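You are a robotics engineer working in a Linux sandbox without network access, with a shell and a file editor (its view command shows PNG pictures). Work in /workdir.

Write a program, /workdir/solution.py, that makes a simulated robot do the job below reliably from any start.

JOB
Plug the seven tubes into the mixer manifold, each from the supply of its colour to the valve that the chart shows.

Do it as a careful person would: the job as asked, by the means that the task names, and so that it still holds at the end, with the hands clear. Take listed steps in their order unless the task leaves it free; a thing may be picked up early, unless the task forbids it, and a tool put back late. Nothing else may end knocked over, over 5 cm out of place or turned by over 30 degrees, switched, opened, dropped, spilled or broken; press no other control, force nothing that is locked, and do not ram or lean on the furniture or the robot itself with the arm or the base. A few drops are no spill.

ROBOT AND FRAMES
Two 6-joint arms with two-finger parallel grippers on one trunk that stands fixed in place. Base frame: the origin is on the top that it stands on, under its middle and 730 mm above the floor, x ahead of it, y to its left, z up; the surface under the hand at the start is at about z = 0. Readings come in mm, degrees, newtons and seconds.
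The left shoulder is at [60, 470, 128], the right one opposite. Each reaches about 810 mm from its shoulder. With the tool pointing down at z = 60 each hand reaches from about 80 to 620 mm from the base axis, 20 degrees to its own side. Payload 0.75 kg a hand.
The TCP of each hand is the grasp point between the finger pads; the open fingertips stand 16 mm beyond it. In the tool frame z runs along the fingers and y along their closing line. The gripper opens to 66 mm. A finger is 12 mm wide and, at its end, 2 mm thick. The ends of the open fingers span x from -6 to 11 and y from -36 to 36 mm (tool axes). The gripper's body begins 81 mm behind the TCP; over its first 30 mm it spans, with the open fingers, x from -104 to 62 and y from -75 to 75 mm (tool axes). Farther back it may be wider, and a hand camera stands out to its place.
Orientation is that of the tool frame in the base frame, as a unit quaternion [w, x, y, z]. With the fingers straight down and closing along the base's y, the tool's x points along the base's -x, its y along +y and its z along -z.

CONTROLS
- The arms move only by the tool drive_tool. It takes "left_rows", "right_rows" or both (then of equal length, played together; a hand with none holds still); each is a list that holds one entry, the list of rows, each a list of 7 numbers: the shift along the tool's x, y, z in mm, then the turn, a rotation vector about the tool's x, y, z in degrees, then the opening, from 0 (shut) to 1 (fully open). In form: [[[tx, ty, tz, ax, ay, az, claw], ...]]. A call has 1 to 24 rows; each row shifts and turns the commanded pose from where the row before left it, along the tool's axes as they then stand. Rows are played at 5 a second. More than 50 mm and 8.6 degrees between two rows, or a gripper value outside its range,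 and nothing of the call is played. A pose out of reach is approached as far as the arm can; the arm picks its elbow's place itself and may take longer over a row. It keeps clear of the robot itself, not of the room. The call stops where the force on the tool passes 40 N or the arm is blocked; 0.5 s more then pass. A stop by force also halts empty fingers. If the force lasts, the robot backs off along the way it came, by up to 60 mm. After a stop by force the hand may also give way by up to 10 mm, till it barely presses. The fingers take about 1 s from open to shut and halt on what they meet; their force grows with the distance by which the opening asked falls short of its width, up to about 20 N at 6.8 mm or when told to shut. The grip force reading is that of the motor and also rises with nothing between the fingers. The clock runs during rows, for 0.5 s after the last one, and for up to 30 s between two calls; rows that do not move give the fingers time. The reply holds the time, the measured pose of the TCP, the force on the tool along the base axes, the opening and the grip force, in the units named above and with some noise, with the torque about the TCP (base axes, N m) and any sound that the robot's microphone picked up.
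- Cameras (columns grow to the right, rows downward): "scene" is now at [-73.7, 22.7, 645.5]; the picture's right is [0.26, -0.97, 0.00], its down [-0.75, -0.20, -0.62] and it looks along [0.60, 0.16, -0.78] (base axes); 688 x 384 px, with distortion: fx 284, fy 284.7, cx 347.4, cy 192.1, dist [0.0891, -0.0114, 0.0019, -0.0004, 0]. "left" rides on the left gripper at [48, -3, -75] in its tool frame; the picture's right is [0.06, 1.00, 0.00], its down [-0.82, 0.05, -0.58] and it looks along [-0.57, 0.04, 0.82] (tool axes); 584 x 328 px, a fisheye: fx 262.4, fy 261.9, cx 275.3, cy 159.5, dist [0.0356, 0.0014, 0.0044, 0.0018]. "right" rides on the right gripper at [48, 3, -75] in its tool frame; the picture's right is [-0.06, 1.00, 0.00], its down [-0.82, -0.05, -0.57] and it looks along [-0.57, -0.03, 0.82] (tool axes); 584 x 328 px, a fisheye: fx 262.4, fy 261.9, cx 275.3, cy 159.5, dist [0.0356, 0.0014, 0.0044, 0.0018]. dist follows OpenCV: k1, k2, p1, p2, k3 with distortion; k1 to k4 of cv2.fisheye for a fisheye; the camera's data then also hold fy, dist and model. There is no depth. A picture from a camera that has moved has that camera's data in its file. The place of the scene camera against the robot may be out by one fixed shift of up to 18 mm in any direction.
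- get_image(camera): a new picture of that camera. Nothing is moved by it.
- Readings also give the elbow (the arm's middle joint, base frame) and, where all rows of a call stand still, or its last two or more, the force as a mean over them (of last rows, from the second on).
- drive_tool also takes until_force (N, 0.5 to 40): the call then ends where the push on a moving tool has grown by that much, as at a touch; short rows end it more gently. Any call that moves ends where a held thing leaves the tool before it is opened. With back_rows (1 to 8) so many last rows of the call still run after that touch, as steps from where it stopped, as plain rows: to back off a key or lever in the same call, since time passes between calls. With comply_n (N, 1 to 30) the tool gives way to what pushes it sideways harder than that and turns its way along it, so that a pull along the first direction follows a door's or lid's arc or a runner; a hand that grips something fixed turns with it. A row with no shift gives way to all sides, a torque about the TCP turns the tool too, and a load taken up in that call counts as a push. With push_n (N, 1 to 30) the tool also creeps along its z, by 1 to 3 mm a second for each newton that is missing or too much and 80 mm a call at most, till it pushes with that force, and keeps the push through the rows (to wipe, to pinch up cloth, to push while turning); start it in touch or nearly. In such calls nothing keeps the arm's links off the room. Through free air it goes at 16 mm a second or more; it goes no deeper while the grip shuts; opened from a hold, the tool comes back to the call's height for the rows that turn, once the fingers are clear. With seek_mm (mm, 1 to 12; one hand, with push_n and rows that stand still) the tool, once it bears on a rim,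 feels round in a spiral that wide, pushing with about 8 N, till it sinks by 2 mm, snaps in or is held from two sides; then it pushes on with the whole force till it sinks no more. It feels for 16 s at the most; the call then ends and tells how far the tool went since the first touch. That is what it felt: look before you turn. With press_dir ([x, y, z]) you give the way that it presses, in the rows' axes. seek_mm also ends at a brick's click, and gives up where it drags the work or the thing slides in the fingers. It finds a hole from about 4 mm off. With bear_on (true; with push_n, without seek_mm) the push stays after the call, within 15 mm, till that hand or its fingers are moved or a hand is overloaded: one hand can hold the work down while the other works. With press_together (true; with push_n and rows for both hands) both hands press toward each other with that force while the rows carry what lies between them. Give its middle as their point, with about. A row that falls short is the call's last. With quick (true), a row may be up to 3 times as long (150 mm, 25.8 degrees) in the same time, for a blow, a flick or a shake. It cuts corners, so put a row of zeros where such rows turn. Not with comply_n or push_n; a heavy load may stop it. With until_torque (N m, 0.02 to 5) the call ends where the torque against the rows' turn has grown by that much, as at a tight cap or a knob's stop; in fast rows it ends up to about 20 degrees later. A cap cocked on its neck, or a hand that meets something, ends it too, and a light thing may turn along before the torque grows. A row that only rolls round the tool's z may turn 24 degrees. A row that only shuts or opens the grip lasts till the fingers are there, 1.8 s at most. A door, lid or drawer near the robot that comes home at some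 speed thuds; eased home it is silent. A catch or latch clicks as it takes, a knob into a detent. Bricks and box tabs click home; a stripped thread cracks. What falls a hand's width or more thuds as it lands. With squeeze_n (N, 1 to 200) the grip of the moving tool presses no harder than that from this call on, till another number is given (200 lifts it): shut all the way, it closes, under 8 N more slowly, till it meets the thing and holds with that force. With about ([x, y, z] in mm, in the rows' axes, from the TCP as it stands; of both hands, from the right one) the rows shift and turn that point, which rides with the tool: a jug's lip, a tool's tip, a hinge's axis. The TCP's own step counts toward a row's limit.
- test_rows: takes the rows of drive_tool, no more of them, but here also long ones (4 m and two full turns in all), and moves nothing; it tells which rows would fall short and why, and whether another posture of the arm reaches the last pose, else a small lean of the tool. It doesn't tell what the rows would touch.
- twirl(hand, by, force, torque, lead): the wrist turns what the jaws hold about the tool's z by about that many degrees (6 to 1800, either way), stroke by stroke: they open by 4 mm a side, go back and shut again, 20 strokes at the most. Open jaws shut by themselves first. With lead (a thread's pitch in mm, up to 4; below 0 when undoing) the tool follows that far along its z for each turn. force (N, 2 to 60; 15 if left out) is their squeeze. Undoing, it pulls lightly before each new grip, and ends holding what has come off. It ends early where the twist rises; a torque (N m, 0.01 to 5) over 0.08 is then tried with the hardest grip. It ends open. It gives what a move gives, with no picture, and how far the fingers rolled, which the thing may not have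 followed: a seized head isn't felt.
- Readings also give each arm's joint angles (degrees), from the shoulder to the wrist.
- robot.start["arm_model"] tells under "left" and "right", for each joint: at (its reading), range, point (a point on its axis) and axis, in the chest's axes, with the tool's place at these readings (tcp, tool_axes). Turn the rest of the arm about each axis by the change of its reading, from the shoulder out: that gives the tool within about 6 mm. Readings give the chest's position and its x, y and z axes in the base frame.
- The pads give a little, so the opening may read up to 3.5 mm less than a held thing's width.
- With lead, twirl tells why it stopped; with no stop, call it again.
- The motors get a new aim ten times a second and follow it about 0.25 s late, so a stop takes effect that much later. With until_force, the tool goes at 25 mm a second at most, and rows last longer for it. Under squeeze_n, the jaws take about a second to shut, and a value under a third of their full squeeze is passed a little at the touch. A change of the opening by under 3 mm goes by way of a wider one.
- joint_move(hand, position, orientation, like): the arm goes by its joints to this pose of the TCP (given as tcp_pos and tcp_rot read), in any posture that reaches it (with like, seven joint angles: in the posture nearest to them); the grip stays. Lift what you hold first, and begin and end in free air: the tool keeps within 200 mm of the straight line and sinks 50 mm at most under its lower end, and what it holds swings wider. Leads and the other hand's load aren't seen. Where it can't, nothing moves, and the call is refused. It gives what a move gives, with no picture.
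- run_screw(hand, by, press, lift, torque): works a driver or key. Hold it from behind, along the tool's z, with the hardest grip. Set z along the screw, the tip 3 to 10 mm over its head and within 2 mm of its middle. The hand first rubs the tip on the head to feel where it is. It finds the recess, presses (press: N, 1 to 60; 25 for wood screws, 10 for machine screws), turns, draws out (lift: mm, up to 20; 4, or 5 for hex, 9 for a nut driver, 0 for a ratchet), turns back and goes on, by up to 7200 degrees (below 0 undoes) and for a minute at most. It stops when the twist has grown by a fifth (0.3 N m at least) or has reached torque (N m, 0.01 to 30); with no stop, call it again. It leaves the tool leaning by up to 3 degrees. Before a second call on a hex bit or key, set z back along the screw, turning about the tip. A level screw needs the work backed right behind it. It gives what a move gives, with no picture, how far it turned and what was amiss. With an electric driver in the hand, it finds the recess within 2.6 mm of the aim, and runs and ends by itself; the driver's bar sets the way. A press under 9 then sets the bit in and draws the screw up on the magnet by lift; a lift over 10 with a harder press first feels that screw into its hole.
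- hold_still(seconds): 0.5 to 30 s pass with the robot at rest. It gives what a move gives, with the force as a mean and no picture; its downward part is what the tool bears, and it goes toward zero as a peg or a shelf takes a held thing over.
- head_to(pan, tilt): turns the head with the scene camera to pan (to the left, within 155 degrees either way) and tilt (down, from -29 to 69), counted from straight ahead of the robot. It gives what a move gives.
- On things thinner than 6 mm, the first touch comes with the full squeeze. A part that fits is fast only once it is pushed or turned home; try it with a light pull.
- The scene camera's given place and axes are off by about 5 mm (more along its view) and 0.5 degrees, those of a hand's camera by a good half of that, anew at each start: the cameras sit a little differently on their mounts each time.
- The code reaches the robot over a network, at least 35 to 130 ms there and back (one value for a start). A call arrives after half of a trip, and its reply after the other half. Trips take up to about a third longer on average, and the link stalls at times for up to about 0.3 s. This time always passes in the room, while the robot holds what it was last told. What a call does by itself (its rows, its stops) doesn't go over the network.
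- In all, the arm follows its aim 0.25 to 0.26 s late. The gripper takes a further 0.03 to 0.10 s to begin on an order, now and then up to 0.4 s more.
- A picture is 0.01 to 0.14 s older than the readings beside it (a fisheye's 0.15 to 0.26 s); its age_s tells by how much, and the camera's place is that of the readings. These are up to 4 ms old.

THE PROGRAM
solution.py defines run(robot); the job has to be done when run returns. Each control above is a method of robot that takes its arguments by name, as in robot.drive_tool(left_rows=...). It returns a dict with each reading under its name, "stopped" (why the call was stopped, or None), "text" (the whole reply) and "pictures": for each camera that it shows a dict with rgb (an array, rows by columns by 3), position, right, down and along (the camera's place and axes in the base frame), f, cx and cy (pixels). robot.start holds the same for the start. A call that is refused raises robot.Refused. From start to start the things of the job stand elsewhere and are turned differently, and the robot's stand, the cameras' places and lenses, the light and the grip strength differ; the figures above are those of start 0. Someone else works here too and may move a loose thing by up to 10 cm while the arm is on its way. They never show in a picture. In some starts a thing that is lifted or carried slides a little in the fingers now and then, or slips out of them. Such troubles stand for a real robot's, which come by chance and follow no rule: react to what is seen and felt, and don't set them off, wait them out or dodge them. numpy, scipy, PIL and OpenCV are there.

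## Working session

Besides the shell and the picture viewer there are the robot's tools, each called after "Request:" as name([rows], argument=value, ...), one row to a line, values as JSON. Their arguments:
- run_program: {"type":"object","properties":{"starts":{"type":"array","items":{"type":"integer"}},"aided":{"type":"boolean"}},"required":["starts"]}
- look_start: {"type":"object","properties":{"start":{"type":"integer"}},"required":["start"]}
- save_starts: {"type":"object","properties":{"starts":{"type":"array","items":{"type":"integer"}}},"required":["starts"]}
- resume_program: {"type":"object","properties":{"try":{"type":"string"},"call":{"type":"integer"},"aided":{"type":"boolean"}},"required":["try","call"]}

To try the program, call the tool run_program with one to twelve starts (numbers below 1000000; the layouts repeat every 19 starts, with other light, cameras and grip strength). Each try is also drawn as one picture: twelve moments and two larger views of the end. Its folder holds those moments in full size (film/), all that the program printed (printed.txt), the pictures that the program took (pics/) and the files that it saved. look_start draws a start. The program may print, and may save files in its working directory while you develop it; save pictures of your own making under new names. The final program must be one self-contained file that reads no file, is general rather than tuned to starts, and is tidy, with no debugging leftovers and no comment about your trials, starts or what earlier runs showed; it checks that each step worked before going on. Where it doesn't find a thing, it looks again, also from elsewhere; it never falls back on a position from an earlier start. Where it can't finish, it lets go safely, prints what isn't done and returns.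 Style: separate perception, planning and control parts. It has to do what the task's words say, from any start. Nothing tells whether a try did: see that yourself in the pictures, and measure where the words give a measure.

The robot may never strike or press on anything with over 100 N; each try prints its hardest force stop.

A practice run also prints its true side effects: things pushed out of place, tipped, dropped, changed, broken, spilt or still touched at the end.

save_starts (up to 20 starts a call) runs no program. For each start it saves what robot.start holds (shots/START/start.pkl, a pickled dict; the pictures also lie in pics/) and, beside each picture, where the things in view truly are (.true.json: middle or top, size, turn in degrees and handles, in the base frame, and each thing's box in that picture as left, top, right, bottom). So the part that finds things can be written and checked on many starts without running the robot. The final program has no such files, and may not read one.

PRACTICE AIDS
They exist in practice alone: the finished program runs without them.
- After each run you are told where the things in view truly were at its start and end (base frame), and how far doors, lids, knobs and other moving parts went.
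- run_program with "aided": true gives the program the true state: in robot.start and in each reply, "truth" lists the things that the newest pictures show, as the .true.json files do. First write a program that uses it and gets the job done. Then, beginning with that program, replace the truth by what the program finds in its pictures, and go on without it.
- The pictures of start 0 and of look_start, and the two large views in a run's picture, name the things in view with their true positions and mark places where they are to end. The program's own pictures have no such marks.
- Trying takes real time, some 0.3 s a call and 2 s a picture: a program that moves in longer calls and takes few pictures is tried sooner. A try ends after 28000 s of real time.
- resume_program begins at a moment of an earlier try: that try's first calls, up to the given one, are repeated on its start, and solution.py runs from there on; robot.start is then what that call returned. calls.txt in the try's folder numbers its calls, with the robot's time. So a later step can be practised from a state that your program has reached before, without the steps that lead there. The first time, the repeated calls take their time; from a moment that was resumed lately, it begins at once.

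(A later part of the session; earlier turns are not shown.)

```bash
cd /workdir; ls; wc -l src/*; cat src/00_head.py src/10_camera.py src/11_manifold.py
```

```text
__pycache__
dev
pics
runs
shots
solution.py
src
start0
v
  136 src/00_head.py
  113 src/10_camera.py
  114 src/11_manifold.py
   32 src/12_chart.py
  106 src/13_tubes.py
  168 src/14_plug.py
   62 src/30_kinematics.py
   22 src/31_calibration.py
  147 src/32_room.py
  192 src/33_grips.py
  113 src/50_arm.py
  326 src/60_job.py
 1531 total
"""Plugs seven tubes into the mixer manifold as its chart shows.

Each tube is first laid out on the free table in front of the manifold. The left hand takes one
plug at a slant, so that its camera looks along the plug, and presses it into the supply; the
other plug then hangs toward the robot, where it is taken in the same way and pressed into the
valve. Lengths are in mm and angles in degrees.
"""
import contextlib
import copy
import re
from dataclasses import dataclass
from functools import cached_property
from itertools import product

import cv2
import numpy as np
from scipy import ndimage
from scipy.optimize import least_squares, linear_sum_assignment
from scipy.spatial import cKDTree
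from scipy.spatial.transform import Rotation

# ======================================================================================
# Geometry
# ======================================================================================

X, Y, Z = np.eye(3)


class Setback(Exception):
    """A step did not work; the job goes on from what is then seen."""


def unit(v):
    v = np.asarray(v, float)
    return v / np.maximum(np.linalg.norm(v, axis=-1, keepdims=True), 1e-9)


def turn(axis, degrees):
    return cv2.Rodrigues(unit(axis) * np.radians(degrees))[0]


def turn_by(vector):
    return Rotation.from_rotvec(vector, degrees=True).as_matrix()


def turn_vector(rotation):
    return Rotation.from_matrix(rotation).as_rotvec(degrees=True)


def heading(degrees):
    a = np.radians(degrees)
    return np.stack([np.cos(a), np.sin(a), np.zeros_like(a)], -1)


def bearing(v):
    return np.degrees(np.arctan2(v[..., 1], v[..., 0]))


def wrap(degrees):
    return (degrees + 180.0) % 360.0 - 180.0


def angle_between(a, b):
    return np.degrees(np.arccos(np.clip(np.sum(unit(a) * unit(b), -1), -1, 1)))


def turn_onto(a, b):
    """The smallest rotation that takes direction a to direction b."""
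    return turn(np.cross(a, b), angle_between(a, b))


def ramp(value, zero, one):
    return np.clip((value - zero) / (one - zero), 0, 1)


def length(v):
    return np.linalg.norm(v, axis=-1)


def level(v, z=0.0):
    return np.asarray(v, float) * [1, 1, 0] + z * Z


@dataclass
class Pose:
    p: np.ndarray
    R: np.ndarray

    def __call__(self, points):
        return np.asarray(points, float) @ self.R.T + self.p

    def __mul__(self, other):
        return Pose(self(other.p), self.R @ other.R)

    def inverse(self):
        return Pose(-self.R.T @ self.p, self.R.T)

    def local(self, points):
        return (np.asarray(points, float) - self.p) @ self.R

    def shifted(self, by):
        return Pose(self.p + by, self.R)


# ======================================================================================
# The things of the job
# ======================================================================================

# Manifold frame: origin in the middle of its top, x from the valves to the supplies.
SUPPLY, VALVE = 0, 1
SOCKETS = np.array([[[x, 38.0 * (3 - i), 0.0] for i in range(7)] for x in (36.0, -36.0)])
RING_RADIUS, HOLE_RADIUS = 14.1, 4.2
MANIFOLD_HEIGHT = 32.0
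MANIFOLD_HALF = np.array([74.0, 139.0])

SIDE_WALL, BACK_WALL = 615.0, 680.0

# A finger as its camera sees it, in the tool frame, with y counted from the pad.
FINGER_OUTLINE = [(7.5, 0, 17), (17, 24, -33), (24, 27, -42), (24, 60, -72), (-9, 0, -72), (-7, 0, -25),
                  (-2.5, 0, 17)]
FINGERTIP = np.array([2.5, 0.0, 17.0])

# Chart frame: origin on the table under the fourth disc, x up the sheet.
DISCS = np.array([[[x, 51.0 * (3 - i), 0.0] for i in range(7)] for x in (221.0, 86.0)])
CHART_SLOPE, CHART_LENGTH, CHART_SIDES = 59.0, 310.0, (-186.0, 233.0)

# Colours relative to the grey of the table.
PAINTS = {"brown": (0.63, 0.39, 0.27), "white": (1.27, 1.27, 1.25), "yellow": (1.25, 1.03, 0.22),
          "green": (0.40, 0.92, 0.48), "orange": (1.30, 0.65, 0.20), "blue": (0.28, 0.58, 1.10),
          "red": (1.15, 0.28, 0.26)}
COLOURS = list(PAINTS)

# A plug's frame: origin in the middle of its eight-sided body, z toward the pin, y across flats.
BODY_HALF, BODY_RADIUS, PIN_TIP, SLEEVE_END = 11.0, 7.5, 25.0, -19.0
TUBE_RADIUS, PLUG_SPACING = 3.0, 238.0
TUBE_OPENING, PLUG_OPENING = 20.0, 28.0


# ======================================================================================
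# Perception
# ======================================================================================

def sample(image, uv):
    """Bilinear image values at pixel positions of any shape."""
    flat = uv.reshape(-1, 2).astype(np.float32)
    count = len(flat)
    grid = np.resize(flat, (-(-count // 1024), 1024, 2))
    values = cv2.remap(image, grid, None, cv2.INTER_LINEAR)
    return values.reshape((-1,) + image.shape[2:])[:count].reshape(uv.shape[:-1] + image.shape[2:])


def blur(image, sigma):
    return cv2.GaussianBlur(image.astype(np.float32), (0, 0), sigma)


class View:
    """A picture with the model of its camera."""

    def __init__(self, picture):
        self.rgb = np.asarray(picture["rgb"], np.uint8)
        u, _, vt = np.linalg.svd(np.array([picture[k] for k in ("right", "down", "along")], float).T)
        self.pose = Pose(np.array(picture["position"], float), u @ vt)
        self.focal = np.array([picture["f"], picture.get("fy", picture["f"])], float)
        self.centre = np.array([picture["cx"], picture["cy"]], float)
        self.dist = np.resize(np.append(picture.get("dist", []), np.zeros(5)), 5)
        self.fisheye = picture.get("model") == "fisheye"
        self.clear = np.pad(np.ones(np.array(self.rgb.shape[:2]) - 4, np.float32), 2)

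    def project(self, points):
        x, y, z = np.moveaxis(self.pose.local(points), -1, 0)
        d = self.dist
        if self.fisheye:
            r = np.hypot(x, y) + 1e-9
            t = np.arctan2(r, z)
            t2 = t * t
            k = t * (1 + t2 * (d[0] + t2 * (d[1] + t2 * (d[2] + t2 * d[3])))) / r
            a, b = x * k, y * k
        else:
            z = np.maximum(z, 0.5 * np.hypot(x, y))
            x, y = x / z, y / z
            r2 = x * x + y * y
            k = 1 + r2 * (d[0] + r2 * (d[1] + r2 * d[4]))
            a = x * k + 2 * d[2] * x * y + d[3] * (r2 + 2 * x * x)
            b = y * k + d[2] * (r2 + 2 * y * y) + 2 * d[3] * x * y
        return np.stack([a, b], -1) * self.focal + self.centre

    def hide_fingers(self, tool, width):
        corners = np.array(FINGER_OUTLINE + FINGER_OUTLINE[:1]) + width / 2 * Y
        outline = np.concatenate([np.linspace(a, b, 8) for a, b in zip(corners, corners[1:])])
        for side in (1, -1):
            polygon = [np.round(self.project(tool(outline * [1, side, 1]))).astype(np.int32)]
            cv2.fillPoly(self.clear, polygon, 0)
            cv2.polylines(self.clear, polygon, True, 0, 7)
        rows, columns = np.indices(self.clear.shape)
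        self.clear[np.hypot(columns - self.centre[0], rows - self.centre[1]) > 1.15 * self.focal[0]] = 0

    def riding(self, mount):
        """The same picture with the tool frame as its frame and nothing hidden."""
        view = copy.copy(self)
        view.balanced, view.tints = self.balanced, self.tints
        view.pose, view.clear = mount, np.ones_like(self.clear)
        return view

    def sees(self, points):
        return sample(self.clear, self.project(points)) > 0.99

    def at(self, image, points):
        return sample(image, self.project(points))

    @cached_property
    def balanced(self):
        """The picture without its colour cast, scaled so that the table nearby is about 1."""
        rgb = blur(self.rgb, 0.6)
        pixels = rgb[(self.clear > 0) & (rgb.min(-1) > 40) & (rgb.max(-1) < 250)]
        rgb /= np.median(pixels / pixels.mean(-1, keepdims=True), axis=0)
        value = rgb.max(-1)
        typical = np.percentile(value[self.clear > 0], 75)
        table = (np.ptp(rgb, axis=-1) < 0.12 * value) & (value > 0.55 * typical) & (self.clear > 0)
        light = (blur(value * table, 14) + 0.02 * typical) / (blur(table, 14) + 0.02)
        return (rgb / light[..., None]).astype(np.float32)

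    @cached_property
    def tints(self):
        """For each colour, a picture of how much each pixel looks like it (0 to 1)."""
        hue, saturation, value = cv2.split(cv2.cvtColor(self.balanced, cv2.COLOR_RGB2HSV))
        chroma = saturation * value
        spans = {"red": (-15, 9), "orange": (14, 32), "yellow": (40, 60), "green": (100, 160), "blue": (200, 235)}
        tints = {name: ramp(np.abs(wrap(hue - (a + b) / 2)), (b - a) / 2 + 6, (b - a) / 2)
                 * ramp(saturation, 0.06, 0.45) * ramp(chroma, 0.04, 0.1) for name, (a, b) in spans.items()}
        tints["blue"] *= ramp(chroma, 0.13, 0.25)

        # Brown has the hue of orange and brass that of yellow; both are duller.
        vivid = ramp(value + 0.7 * chroma, 1.0, 1.2)
        if self.fisheye:
            vivid = np.maximum(vivid, ramp(saturation, 0.63, 0.72) * ramp(chroma, 0.2, 0.35))
        orange, yellow = (cv2.dilate(blur(vivid * (tints[name] > 0.3), 0.6), np.ones((5, 5)))
                          for name in ("orange", "yellow"))
        tints["brown"] = np.minimum(tints["orange"] * (1.2 if self.fisheye else 3), 1) * (1 - orange)
        tints["orange"] *= orange
        tints["yellow"] *= 0.2 + 0.8 * yellow

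        around = cv2.morphologyEx(blur(value, 1), cv2.MORPH_OPEN, np.ones((41, 41) if self.fisheye else (9, 9)))
        tints["white"] = ramp(value - np.maximum(around, 0.95), 0.06, 0.25) * ramp(saturation, 0.2, 0.1)
        return tints


def level_grid(x_range, y_range, z, step):
    xs, ys = np.meshgrid(np.arange(*x_range, step), np.arange(*y_range, step), indexing="ij")
    return np.stack([xs, ys, np.full(xs.shape, z)], -1).astype(float)


# ---- The manifold ----

def find_manifold(view):
    """Searches the whole table for the two rows of rings; None if they are not in view."""
    step = 2.0
    grid = level_grid((60, 720), (-400, 640), MANIFOLD_HEIGHT, step)
    uv = view.project(grid)
    top = sample(blur(view.rgb, 0.6), uv)
    radius = np.hypot(*np.mgrid[-10:11, -10:11]) * step
    ring = blur((radius > HOLE_RADIUS) & (radius < RING_RADIUS), 0.7)
    light = np.log(top.max(-1) + 15)
    match = np.pad(cv2.matchTemplate(light, ring, cv2.TM_CCOEFF_NORMED), 10)
    match = blur(cv2.dilate(np.clip(match, 0, 1) ** 3 * sample(view.clear, uv), np.ones((3, 3))), 0.8)
    best, pose = 2.5, None
    for yaw in np.arange(-90, 90, 1.5):
        R = turn(Z, yaw)
        offsets = np.round(SOCKETS.reshape(-1, 3) @ R.T / step).astype(int)
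        votes = sum(np.roll(match, (-i, -j), (0, 1)) for i, j, _ in offsets)
        if votes.max() > best:
            best, pose = votes.max(), Pose(grid[np.unravel_index(votes.argmax(), votes.shape)], R)
    if pose is None:
        return None
    colourful = np.ptp(ring_colours(view, pose), axis=-1).mean(-1)
    if colourful[VALVE] > colourful[SUPPLY]:
        pose = Pose(pose.p, pose.R @ turn(Z, 180))
    return fit_manifold(view, pose, (), (15.0, 0.4))


def ring_colours(view, pose):
    return np.median(view.at(view.balanced, pose(SOCKETS[:, :, None] + 9.5 * heading(np.arange(0, 360, 20)))), axis=2)


def track_manifold(view, guess, supplies, taken, reach):
    """Finds the manifold in a hand's picture within reach of a guess; colours tell the rings apart."""
    spokes = heading(np.arange(22.5, 360, 45))
    spots = SOCKETS[:, :, None] + np.multiply.outer([10.5, 17.5], spokes)[:, None, None]
    paints = np.array([[PAINTS[name] for name in supplies], [PAINTS["white"]] * 7])[:, :, None]
    shifts = level_grid((-reach, reach + 1), (-reach, reach + 1), 0, 3).reshape(-1, 3)
    wide = (-1, 0, 1) if reach > 15 else (0,)
    best, pose = 0.0, None
    for rise, yaw in product(wide, wide):
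        turned = guess * Pose(10.0 * rise * Z, turn(Z, 4 * yaw))
        uv = view.project(turned(spots[:, None] + shifts[:, None, None, None]))
        ring, ground = sample(view.balanced, uv) + 0.05
        seen = sample(view.clear, uv).min(0)
        match = np.clip(np.log(ring.max(-1) / ground.max(-1)), -0.3, 0.5) * ramp(angle_between(ring, paints), 22, 8)
        scores = ((match - 0.15) * seen).sum((1, 2, 3))
        if scores.max() > best:
            best, pose = scores.max(), Pose(turned(shifts[scores.argmax()]), turned.R)
    for slack in ((20.0, 6.0),) * 2 if reach > 15 else ((3.0, 0.3),):
        pose = pose and fit_manifold(view, pose, taken, slack)
    return pose


def ring_outline(taken):
    """Points on the rings' borders, with the directions that lead from ring to dark."""
    points, outward = [], []
    for socket in np.ndindex(2, 7):
        spokes = heading(np.arange(0, 360, 10))
        points.append(SOCKETS[socket] + RING_RADIUS * spokes)
        outward.append(spokes)
        if socket not in taken:
            points.append(SOCKETS[socket] + HOLE_RADIUS * spokes[::3])
            outward.append(-spokes[::3])
    return np.concatenate(points), np.concatenate(outward)


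def fit_manifold(view, guess, taken, slack):
    """Fits the ring borders near a guess; slack is how far (mm, degrees) that is trusted."""
    points, outward = ring_outline(taken)
    rgb = blur(view.rgb, 0.6)
    light = rgb.max(-1) + 0.5 * np.maximum(rgb[..., 0] - rgb[..., 2], 0)

    def profile(pose, base, offsets):
        uv = view.project(pose(base[..., None, :] + offsets[:, None] * outward[:, None]))
        return uv, sample(light, uv), sample(view.clear, uv).min(-1) > 0.99

    shifts = level_grid((-3, 4), (-3, 4), 0, 1.5).reshape(-1, 3)
    _, values, seen = profile(guess, points + shifts[:, None], np.array([-2.0, 2.0]))
    contrast = np.clip(np.log((values[..., 0] + 10) / (values[..., 1] + 10)), -0.3, 0.5)
    x = np.append(shifts[(contrast * seen).sum(-1).argmax()], np.zeros(3))
    pivot = points[seen.any(0)].mean(0) if seen.any() else np.zeros(3)

    def moved(x):
        R = turn_by(x[3:])
        return guess * Pose(x[:3] + pivot - R @ pivot, R)

    rows = np.arange(len(points))
    for span in (4.0, 3.0, 2.5, 2.5):
        uv, values, seen = profile(moved(x), points, np.linspace(-span, span, 21))
        fall = values[:, :-2] - values[:, 2:]
        k = fall[:, 1:-1].argmax(1) + 1
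        a, b, c = fall[rows, k - 1], fall[rows, k], fall[rows, k + 1]
        part = np.clip(0.5 * (a - c) / np.minimum(a - 2 * b + c, -1e-3), -1, 1)
        edge = uv[rows, k + 1] + part[:, None] * (uv[rows, k + 2] - uv[rows, k]) / 2
        along = view.project(moved(x)(points + np.cross(Z, outward))) - uv[:, 10]
        normal = unit(along[:, ::-1] * [1, -1])
        good = seen & (values[:, :3].mean(1) > 1.25 * values[:, -3:].mean(1) + 8)
        if good.sum() < 25:
            return None

        def misfit(x):
            return ((view.project(moved(x)(points[good])) - edge[good]) * normal[good]).sum(1)

        def residuals(x):
            r, soft = misfit(x), span / 5
            return np.concatenate([np.sign(r) * soft * np.sqrt(np.log1p((r / soft) ** 2)),
                                   x[:3] / slack[0], x[3:] / slack[1]])

        x = least_squares(residuals, x, max_nfev=25).x
    agree = np.sum(np.abs(misfit(x)) < 0.9)
    return moved(x) if agree >= max(25, 0.25 * seen.sum()) else None
```

```bash
cd /workdir; cat src/12_chart.py src/13_tubes.py
```

```text
# ---- The chart ----

def name_colours(samples):
    """Gives each of seven colour samples a different one of the seven names."""
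    logs = [np.log(np.array(c) + 0.15) for c in (samples, list(PAINTS.values()))]
    seen, known = (c - c.mean(0) for c in logs)
    return [COLOURS[i] for i in linear_sum_assignment(length(seen[:, None] - known) ** 2)[1]]


def read_chart(view):
    """The chart's pose and the colours that end at valves 1 to 7; None if it is not in view."""
    paper = blur(view.balanced.min(-1), 1.0)
    beside = np.array([[0, 0, 0], [0, 25.5, 0], [0, -25.5, 0]])

    def best(feet, yaws):
        found = []
        for yaw in yaws:
            R = turn(Z, yaw) @ turn(Y, -CHART_SLOPE)
            values = view.at(paper, feet[:, None, None, None] + (DISCS[:, :, None] + beside) @ R.T)
            blank = values[..., 1:].min(-1)
            scores = (np.clip(blank - values[..., 0], -0.1, 0.8) + 0.3 * ramp(blank, 0.6, 0.9)).sum((1, 2))
            found.append((scores.max(), yaw, Pose(feet[scores.argmax()], R)))
        return max(found, key=lambda entry: entry[0])

    _, yaw, pose = best(level_grid((250, 800), (-250, 550), 0, 8).reshape(-1, 3), range(-36, 37, 4))
    score, _, pose = best(pose.p + level_grid((-10, 11), (-10, 11), 0, 2).reshape(-1, 3), range(yaw - 4, yaw + 5))
    spots = pose(DISCS[VALVE])
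    valves = name_colours(view.at(view.balanced, spots))
    legible = all(view.at(view.tints[colour], spot) > 0.3 for colour, spot in zip(valves, spots) if colour != "white")
    return (pose, valves) if legible and score > 10 else None


# ---- Loose tubes ----

@dataclass
class Tube:
    """Points every 2 mm from plug to plug, and how well each was seen."""
    colour: str
    points: np.ndarray
    seen: np.ndarray

    def direction(self, i):
        return unit(self.points[min(i + 7, len(self.points) - 1)] - self.points[max(i - 7, 0)])

    @property
    def frame(self):
        a, b = self.points[[0, -1]]
        return Pose(level(self.points.mean(0)), turn(Z, bearing(b - a)))


def straightest_run(points, weights):
    """The frame of the tube-long strip that holds the most of these table points."""
    best, frame = 0.0, None
    for angle in range(-90, 90, 3):
        R = turn(Z, angle)
        local = (points @ R)[:, :2]
        corner = local.min(0) - 12
        cells = np.round((local - corner) / 4).astype(int)
        found = np.zeros(cells.max(0) + 4)
        np.maximum.at(found, tuple(cells.T), weights)
        found = ndimage.maximum_filter1d(found, 5, axis=1) + 0.2 * found
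        runs = ndimage.uniform_filter1d(found, 65, axis=0, mode="constant")
        if runs.max() > best:
            middle = corner + 4 * np.array(np.unravel_index(runs.argmax(), runs.shape))
            best, frame = runs.max(), Pose(R @ np.append(middle, 0), R)
    return frame


def tube_tint(view, colour, manifold, chart):
    """The colour's picture without what is printed on the chart and the manifold."""
    def rectangle(pose, xs, ys):
        corners = [(xs[i], ys[j], 0) for i, j in ((0, 0), (0, 1), (1, 1), (1, 0), (0, 0))]
        return pose(np.concatenate([np.linspace(a, b, 12) for a, b in zip(corners, corners[1:])]))

    margin = 4 if view.fisheye else 14
    outlines = [rectangle(chart, (8 - margin, CHART_LENGTH), np.add(CHART_SIDES, (-margin, margin)))]
    outlines += list(manifold(SOCKETS[SUPPLY, :, None] + (RING_RADIUS + margin / 2) * heading(np.arange(0, 360, 30))))
    if colour == "white":
        outlines.append(rectangle(manifold, *np.outer(MANIFOLD_HALF + margin, (-1, 1))))
    tint = view.tints[colour].copy()
    for outline in outlines:
        cv2.fillPoly(tint, [np.clip(view.project(outline), -1e4, 1e4).astype(np.int32)], 0)
    return blur(tint, 1.5 if view.fisheye else 0.5)


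def trace_tube(views, colour, frame, manifold, chart):
    """Follows a tube near the x axis of frame; two views or more also give its height."""
    heights = np.arange(3, 52, 2.0) if len(views) > 1 else [5.0]
    cells = frame(np.stack(np.meshgrid(np.arange(-200, 201, 2.0), np.arange(-45, 46, 1.0), heights,
                                       indexing="ij"), -1))
    tints = [tube_tint(view, colour, manifold, chart) for view in views]

    def evidence(points):
        seen = np.array([view.sees(points) for view in views])
        tint = np.array([view.at(tint, points) for view, tint in zip(views, tints)])
        return np.where(seen, tint, 1).min(0) * np.sqrt(seen.mean(0))

    gains = evidence(cells) - 0.002 * cells[..., 2]
    bend = -np.hypot(*np.meshgrid([0.1, 0, 0.1], [0.06, 0, 0.06]))
    for i in range(1, len(gains)):
        gains[i] += ndimage.grey_dilation(gains[i - 1], structure=bend, mode="nearest")
    places = np.stack(np.indices(gains.shape[1:]), -1)
    path, cost = [], 0
    for gain, slab in zip(gains[::-1], cells[::-1]):
        place = np.unravel_index((gain - cost).argmax(), gain.shape)
        path.append(slab[place])
        jump = np.abs(places - place)
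        cost = length(jump * [0.06, 0.1]) + 1e3 * (jump.max(-1) > 1)
    path = ndimage.gaussian_filter1d(np.array(path[::-1]), 3, axis=0, mode="nearest")
    along = np.append(0, np.cumsum(length(np.diff(path, axis=0))))
    path = np.column_stack([np.interp(np.arange(0, along[-1], 2.0), along, c) for c in path.T])

    seen = evidence(path)
    broad = np.minimum(*(evidence(path + side * frame.R[:, 1]) for side in (-4.5, 4.5)))
    count = int(PLUG_SPACING / 2)
    total = np.append(0, np.cumsum(np.minimum(seen, 0.5)))
    plugs = ndimage.uniform_filter1d(broad, 11)
    first = max(range(6, len(path) - count - 7),
                key=lambda i: total[i + count + 6] - total[i - 5] + 8 * (plugs[i] + plugs[i + count]))
    part = slice(first, first + count + 1)
    return Tube(colour, path[part], seen[part]) if np.mean(seen[part] > 0.2) > 0.2 else None


def find_tube(view, colour, manifold, chart):
    grid = level_grid((-20, 780), (-420, 630), 5.0, 2.0).reshape(-1, 3)
    tint = view.at(tube_tint(view, colour, manifold, chart) * view.clear, grid)
    marked = tint > 0.15
    if marked.sum() < 30:
        return None
    return trace_tube([view], colour, straightest_run(grid[marked], tint[marked]), manifold, chart)


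def still_there(view, tube, spot):
    """Whether a close picture shows the tube near spot where it was traced."""
    points = tube.points[(length(tube.points - spot) < 35) & view.sees(tube.points)]
    return np.sum(view.at(cv2.dilate(view.tints[tube.colour], np.ones((11, 11))), points) > 0.25) > 0.5 * len(points)
```

```bash
cd /workdir; cat src/14_plug.py src/30_kinematics.py src/31_calibration.py
```

```text
# ---- Plugs ----

def plug_edges():
    """Points on a plug's edges: place, direction, normals of the two faces, painted, sharp."""
    rows = []
    bands = [(z, BODY_RADIUS, 1, 1) for z in (-8.5, -3, 3, 8.5)]
    bands += [(-15, 4.3, 1, 0), (-22, 2.9, 1, 0), (-28, 2.9, 1, 0), (15, 3.7, 0, 0), (20, 3.7, 0, 0)]
    for angle in range(0, 360, 45):
        face, corner, next_face = heading(angle + np.array([0, 22.5, 45]))
        rows += [(z * Z + 1.082 * radius * corner, Z, face, next_face, painted, sharp)
                 for z, radius, painted, sharp in bands]
        across = np.cross(Z, face)
        rows += [(BODY_HALF * end + BODY_RADIUS * face + shift * across, across, face, end, 1, 1)
                 for end in (Z, -Z) for shift in (-1.5, 1.5)]
    return [np.array(column, np.float32) for column in zip(*rows)]


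PLUG_EDGES = plug_edges()


def plug_scores(views, colour, places, turns, gap):
    """How well plugs at these poses match the edges and colours seen gap mm to either side."""
    points, along, first, second, painted, sharp = PLUG_EDGES
    total = 0.0
    for view in views:
        to_eye = np.einsum("ni,nij->nj", view.pose.p - places, turns)[:, None] - points
        facing = ((to_eye * first).sum(-1) > 0).astype(int) + ((to_eye * second).sum(-1) > 0)
        n, k = np.nonzero((facing == 1) | ((facing == 2) & (sharp > 0)))
        outline, ray = facing[n, k] == 1, to_eye[n, k]
        outward = np.cross(along[k], unit(ray))
        weight = (0.3 + 0.7 * length(outward)) * np.where(outline, 1.0, 0.35 * ramp(gap, 1.2, 0.6))
        outward = unit(outward) * np.sign((outward * (first + second)[k]).sum(-1, keepdims=True))
        outward *= np.maximum(gap, length(ray) / view.focal[0])[:, None]
        pairs = np.einsum("nij,snj->sni", turns[n], [points[k] - outward, points[k] + outward]) + places[n]
        uv = view.project(pairs)
        (inner, outer), tint = sample(view.balanced, uv), sample(view.tints[colour], uv)
        step = length(inner - outer) / (length(inner + outer) / 2 + 0.2)
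        edge = step / (step + 0.15)
        if colour == "white":
            fits = ramp(np.ptp(inner, axis=-1) / (inner.max(-1) + 0.01), 0.3, 0.15) * ramp(inner.max(-1), 0.3, 0.55)
            match = 1.3 * edge * fits + 0.4 * tint[0] - 0.4 * outline * tint[1]
        else:
            match = edge * ramp(tint[0], 0, 0.4) + 0.6 * outline * (tint[0] - tint[1])
        match = np.where(painted[k] > 0, match, 0.5 * edge)
        seen = sample(view.clear, uv).min(0)
        total += np.bincount(n, weight * seen * match, len(places)) / np.bincount(n, weight, len(places))
    return total / len(views)


def fit_plug(views, colour, guesses, spread, doubt=None, score=plug_scores):
    """The best plug pose near the guesses, and its score.

    spread gives the first search steps along and about the plug's axes (mm, degrees);
    doubt(places, turns) is taken off the scores.
    """
    random = np.random.default_rng(0)
    places, turns = np.array([g.p for g in guesses]), np.array([g.R for g in guesses])
    for shrink in np.geomspace(1, 0.06, 14):
        parents = random.integers(len(places), size=300)
        steps = random.normal(size=(len(parents), 6)) * spread * shrink ** np.repeat([1, 0.75], 3)
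        places = np.vstack([places, places[parents] + np.einsum("nij,nj->ni", turns[parents], steps[:, :3])])
        turns = np.vstack([turns, turns[parents] @ turn_by(steps[:, 3:])])
        scores = score(views, colour, places, turns, gap=2.2 * shrink)
        order = np.argsort((doubt(places, turns) if doubt else 0) - scores)[:int(8 + 40 * shrink)]
        places, turns = places[order], turns[order]
    return Pose(places[0], turns[0]), scores[order[0]]


def plug_axes(pin, up=Z):
    y = unit(np.cross(pin, up))
    return np.stack([np.cross(y, unit(pin)), y, unit(pin)], -1)


def near(guess, scales):
    """A doubt that grows with the distance from guess, along and about its axes."""
    def doubt(places, turns):
        errors = np.hstack([guess.local(places), turn_vector(guess.R.T @ turns)]) / scales
        return 0.02 * (np.sqrt(1 + errors ** 2) - 1).sum(-1)
    return doubt


def find_lying_plug(views, tube):
    """The plug at the left end of a tube on the table."""
    end, inner = (0, 12) if tube.points[0, 1] > tube.points[-1, 1] else (-1, -13)
    guess = Pose(level(tube.points[end], BODY_RADIUS), plug_axes(level(tube.points[end] - tube.points[inner])))
    return fit_plug(views, tube.colour, [guess], (2, 2, 5, 6, 4, 8), near(guess, (1.5, 5, 12, 12, 4, 10)))[0]


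def spot_hanging_plug(view, colour, supply, manifold, chart):
    """Roughly where the scene picture shows the free plug of a tube that stands in its supply."""
    grid = level_grid((-210, 211), (-210, 211), 40, 2.0).reshape(-1, 3)
    doubt = np.abs(length(level(grid)) - 165)
    grid, doubt = grid[doubt < 55] + level(supply), doubt[doubt < 55]
    marks = view.at(blur(tube_tint(view, colour, manifold, chart), 2.0), grid) - 0.002 * doubt
    return grid[marks.argmax()] if marks.max() > 0.2 else None


def find_hanging_plug(views, colour, socket, spot):
    """Searches the space round spot for a plug that points down and away from the socket."""
    grid = np.stack(np.meshgrid(*[np.arange(-56, 57, 3.0)] * 2, np.arange(8, 110, 3.0)), -1).reshape(-1, 3) + level(spot)
    for view in views:
        marks = view.tints[colour]
        if colour == "white":
            value = view.balanced.min(-1)
            marks = cv2.morphologyEx(blur(value, 1), cv2.MORPH_GRADIENT, np.ones((21, 21))) * 3 * (value > 0.5)
        grid = grid[view.at(blur(marks, 2) * view.clear, grid) > 0.45]
    if not len(grid):
        return None, 0.0
    outward = unit(level(grid - socket))
    found = []
    for tilt in np.radians((25, 50, 75)):
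        for part in np.array_split(np.arange(len(grid)), len(grid) // 2000 + 1):
            turns = plug_axes(np.sin(tilt) * outward[part] - np.cos(tilt) * Z)
            found += zip(plug_scores(views, colour, grid[part], turns, gap=2.5), grid[part], turns)
    found.sort(key=lambda entry: -entry[0])
    fits = []
    while found and len(fits) < 3:
        close = [length(p - found[0][1]) < 12 for _, p, _ in found[:3000]]
        guesses = [Pose(p, R) for (_, p, R), is_close in zip(found, close) if is_close][:10]
        fits.append(fit_plug(views, colour, guesses, (2, 2, 2.5, 12, 12, 20)))
        found = [entry for entry, is_close in zip(found, close) if not is_close]
    return max(fits, key=lambda fit: fit[1])


def held_edges():
    """The edges of a plug seen from behind and a little from +x: place, direction, weight."""
    rows = []
    for z, radius, widest, step, shifts, weight in ((BODY_HALF, BODY_RADIUS, 45, 45, (-2, 0, 2), 1.3),
                                                    (-BODY_HALF, BODY_RADIUS, 135, 45, (-2, 0, 2), 1.0),
                                                    (-BODY_HALF, 5.2, 90, 30, (0,), 0.6),
                                                    (SLEEVE_END, 3.6, 60, 30, (0,), 0.6)):
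        for face in heading(np.arange(-widest, widest + 1, step)):
            across = np.cross(Z, face)
            rows += [(z * Z + radius * face + shift * across, across, weight) for shift in shifts]
    rows += [(z * Z + 1.082 * BODY_RADIUS * heading(angle), Z, 0.5)
             for z in (-6, 0, 6) for angle in (-67.5, -22.5, 22.5, 67.5)]
    return [np.array(column) for column in zip(*rows)]


HELD_EDGES = held_edges()
HELD_FACES = (BODY_RADIUS * heading(np.array([-45, 0, 45]))[:, None] + np.outer(np.linspace(-7, 7, 6), Z)).reshape(-1, 3)


def held_scores(views, colour, places, turns, gap):
    """As plug_scores, for a plug between the fingers; its side faces must be in sight and even."""
    points, along, weight = HELD_EDGES
    total = 0.0
    for view in views:
        uv, ahead, faces = (view.project(np.einsum("nij,kj->nki", turns, p) + places[:, None])
                            for p in (points, points + along, HELD_FACES))
        across = unit((ahead - uv)[..., ::-1] * [1, -1]) * max(1.0, 1.5 * gap)
        a, b = sample(view.balanced, uv + across), sample(view.balanced, uv - across)
        step = length(a - b) / (length(a + b) / 2 + 0.2)
        edge = step / (step + 0.15)
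        shades = sample(view.balanced, faces).reshape(len(places), 3, -1, 3)
        uneven = length(np.ptp(shades, axis=2)) / (length(shades.mean(2)) + 0.2)
        painted = sample(view.tints[colour], faces).reshape(len(places), 3, -1).mean(2)
        in_sight = ramp(np.sum((view.pose.p - places) * turns[:, :, 0], -1), 12, 22)
        edge[:, :9] *= np.repeat(in_sight[:, None] * ramp(uneven, 1.0, 0.15) * (0.8 + 0.4 * painted), 3, axis=1)
        total += edge @ weight / weight.sum()
    return total / len(views)


def find_held_plug(views, colour, guess):
    """Between the pads a plug can only slide and pitch."""
    return fit_plug(views, colour, [guess], (1.5, 0.4, 2, 0.3, 6, 0.5), near(guess, (5, 1, 2, 1, 8, 2)), held_scores)


# ======================================================================================
# Planning
# ======================================================================================

class Kinematics:
    """A six-joint arm with a ball wrist, elbow up."""

    def __init__(self, start, side):
        model = start["arm_model"][side]
        point, at = np.array(model["point"], float), model["at"]
        self.shoulder = point[1] + np.round(start["chest position"])
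        self.sense = np.sign(model["axis"][0][2])
        self.lengths = np.linalg.norm(np.diff([point[1], point[3], point[5], model["tcp"]], axis=0), axis=1)
        upper = turn(Z, -self.sense * at[0]) @ (point[3] - point[1])
        self.crank = np.degrees(np.arctan2(upper[0], upper[2])) - at[1]
        self.limits = np.delete(model["range"], 2, axis=0)

    def pose(self, q):
        waist = turn(Z, self.sense * q[0])
        upper, fore = waist @ turn(Y, q[1] + self.crank), waist @ turn(Y, q[1] + q[2])
        R = fore @ turn(Z, self.sense * q[3]) @ turn(Y, q[4]) @ turn(Z, self.sense * q[5])
        return Pose(self.shoulder + self.lengths @ [upper[:, 2], fore[:, 2], R[:, 2]], R)

    def joints(self, pose):
        a, b, c = self.lengths
        wrist = pose.p - c * pose.R[:, 2] - self.shoulder
        d = np.clip(np.linalg.norm(wrist), 50, a + b - 0.01)
        slope = angle_between(wrist, Z)
        upper = slope - np.degrees(np.arccos((a * a + d * d - b * b) / (2 * a * d)))
        fore = slope + np.degrees(np.arccos((b * b + d * d - a * a) / (2 * b * d)))
        W = (turn(Z, bearing(wrist)) @ turn(Y, fore)).T @ pose.R
        return np.array([self.sense * bearing(wrist), upper - self.crank, fore - upper + self.crank,
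                         self.sense * bearing(W[:, 2]), angle_between(W[:, 2], Z),
                         self.sense * bearing(W[2] * [-1, 1, 1])])

    def torques(self, q, force):
        """The joint torques (N m) with which the tool exerts this force."""
        levers = [self.pose(q + 0.01 * joint).p - self.pose(q).p for joint in np.eye(6)]
        return np.dot(levers, force) / np.radians(0.01) / 1000

    def margin(self, pose):
        """Degrees left to a joint limit, a stretched arm, a straight wrist or an elbow at the wall."""
        q = self.joints(pose)
        elbow = self.shoulder + self.lengths[0] * np.sin(np.radians(q[1])) * heading(self.sense * q[0])
        return min((q - self.limits[:, 0]).min(), (self.limits[:, 1] - q).min(), q[2] - self.crank - 15, q[4] - 10,
                   (SIDE_WALL - 60 - elbow[1]) / 5)


def grip_axes(pin, side, slant):
    """Tool axes for a plug whose pin points along pin, with the hand slanted toward side."""
    pin = unit(pin)
    side = unit(side - np.dot(side, pin) * pin)
    c, s = np.cos(np.radians(slant)), np.sin(np.radians(slant))
    z, x = c * pin - s * side, -s * pin - c * side
    return np.column_stack([x, np.cross(z, x), z])


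def upright_axes(camera_bearing, lean=0.0):
    """Fingers down, the camera on the given side of them; they lean toward it by lean."""
    return turn(Z, camera_bearing) @ turn(Y, -lean) @ np.diag([1.0, -1.0, -1.0])


def calibrate(model, mount, sightings, manifold, known):
    """Joint offsets, camera mount and manifold pose that agree best with the sightings.

    A sighting is the joint readings and the camera's pose against the manifold. With known,
    the manifold's pose is trusted.
    """
    trust = np.array([1.0 if known else 0.2, 0.4, 0.4, 3, 3, 3] + [2.5] * 3 + [0.25] * 3
                     + ([3, 3, 1, 0.4, 0.4, 0.5] if known else [20, 20, 1, 0.5, 0.5, 3]))

    def unpack(x):
        return (x[:6], Pose(x[6:9], turn_by(x[9:12])) * mount,
                Pose(manifold.p + x[12:15], turn_by(x[15:]) @ manifold.R))

    def misfits(x):
        offsets, camera, board = unpack(x)
        errors = [(board * seen * camera.inverse()).inverse() * model.pose(q + offsets) for q, seen in sightings]
        return np.array([np.append(e.p, 3 * turn_vector(e.R)) for e in errors])

    x = least_squares(lambda x: np.append(misfits(x) / 0.3, x / trust), np.zeros(18), loss="soft_l1", f_scale=2).x
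    return (*unpack(x), length(misfits(x)))
```

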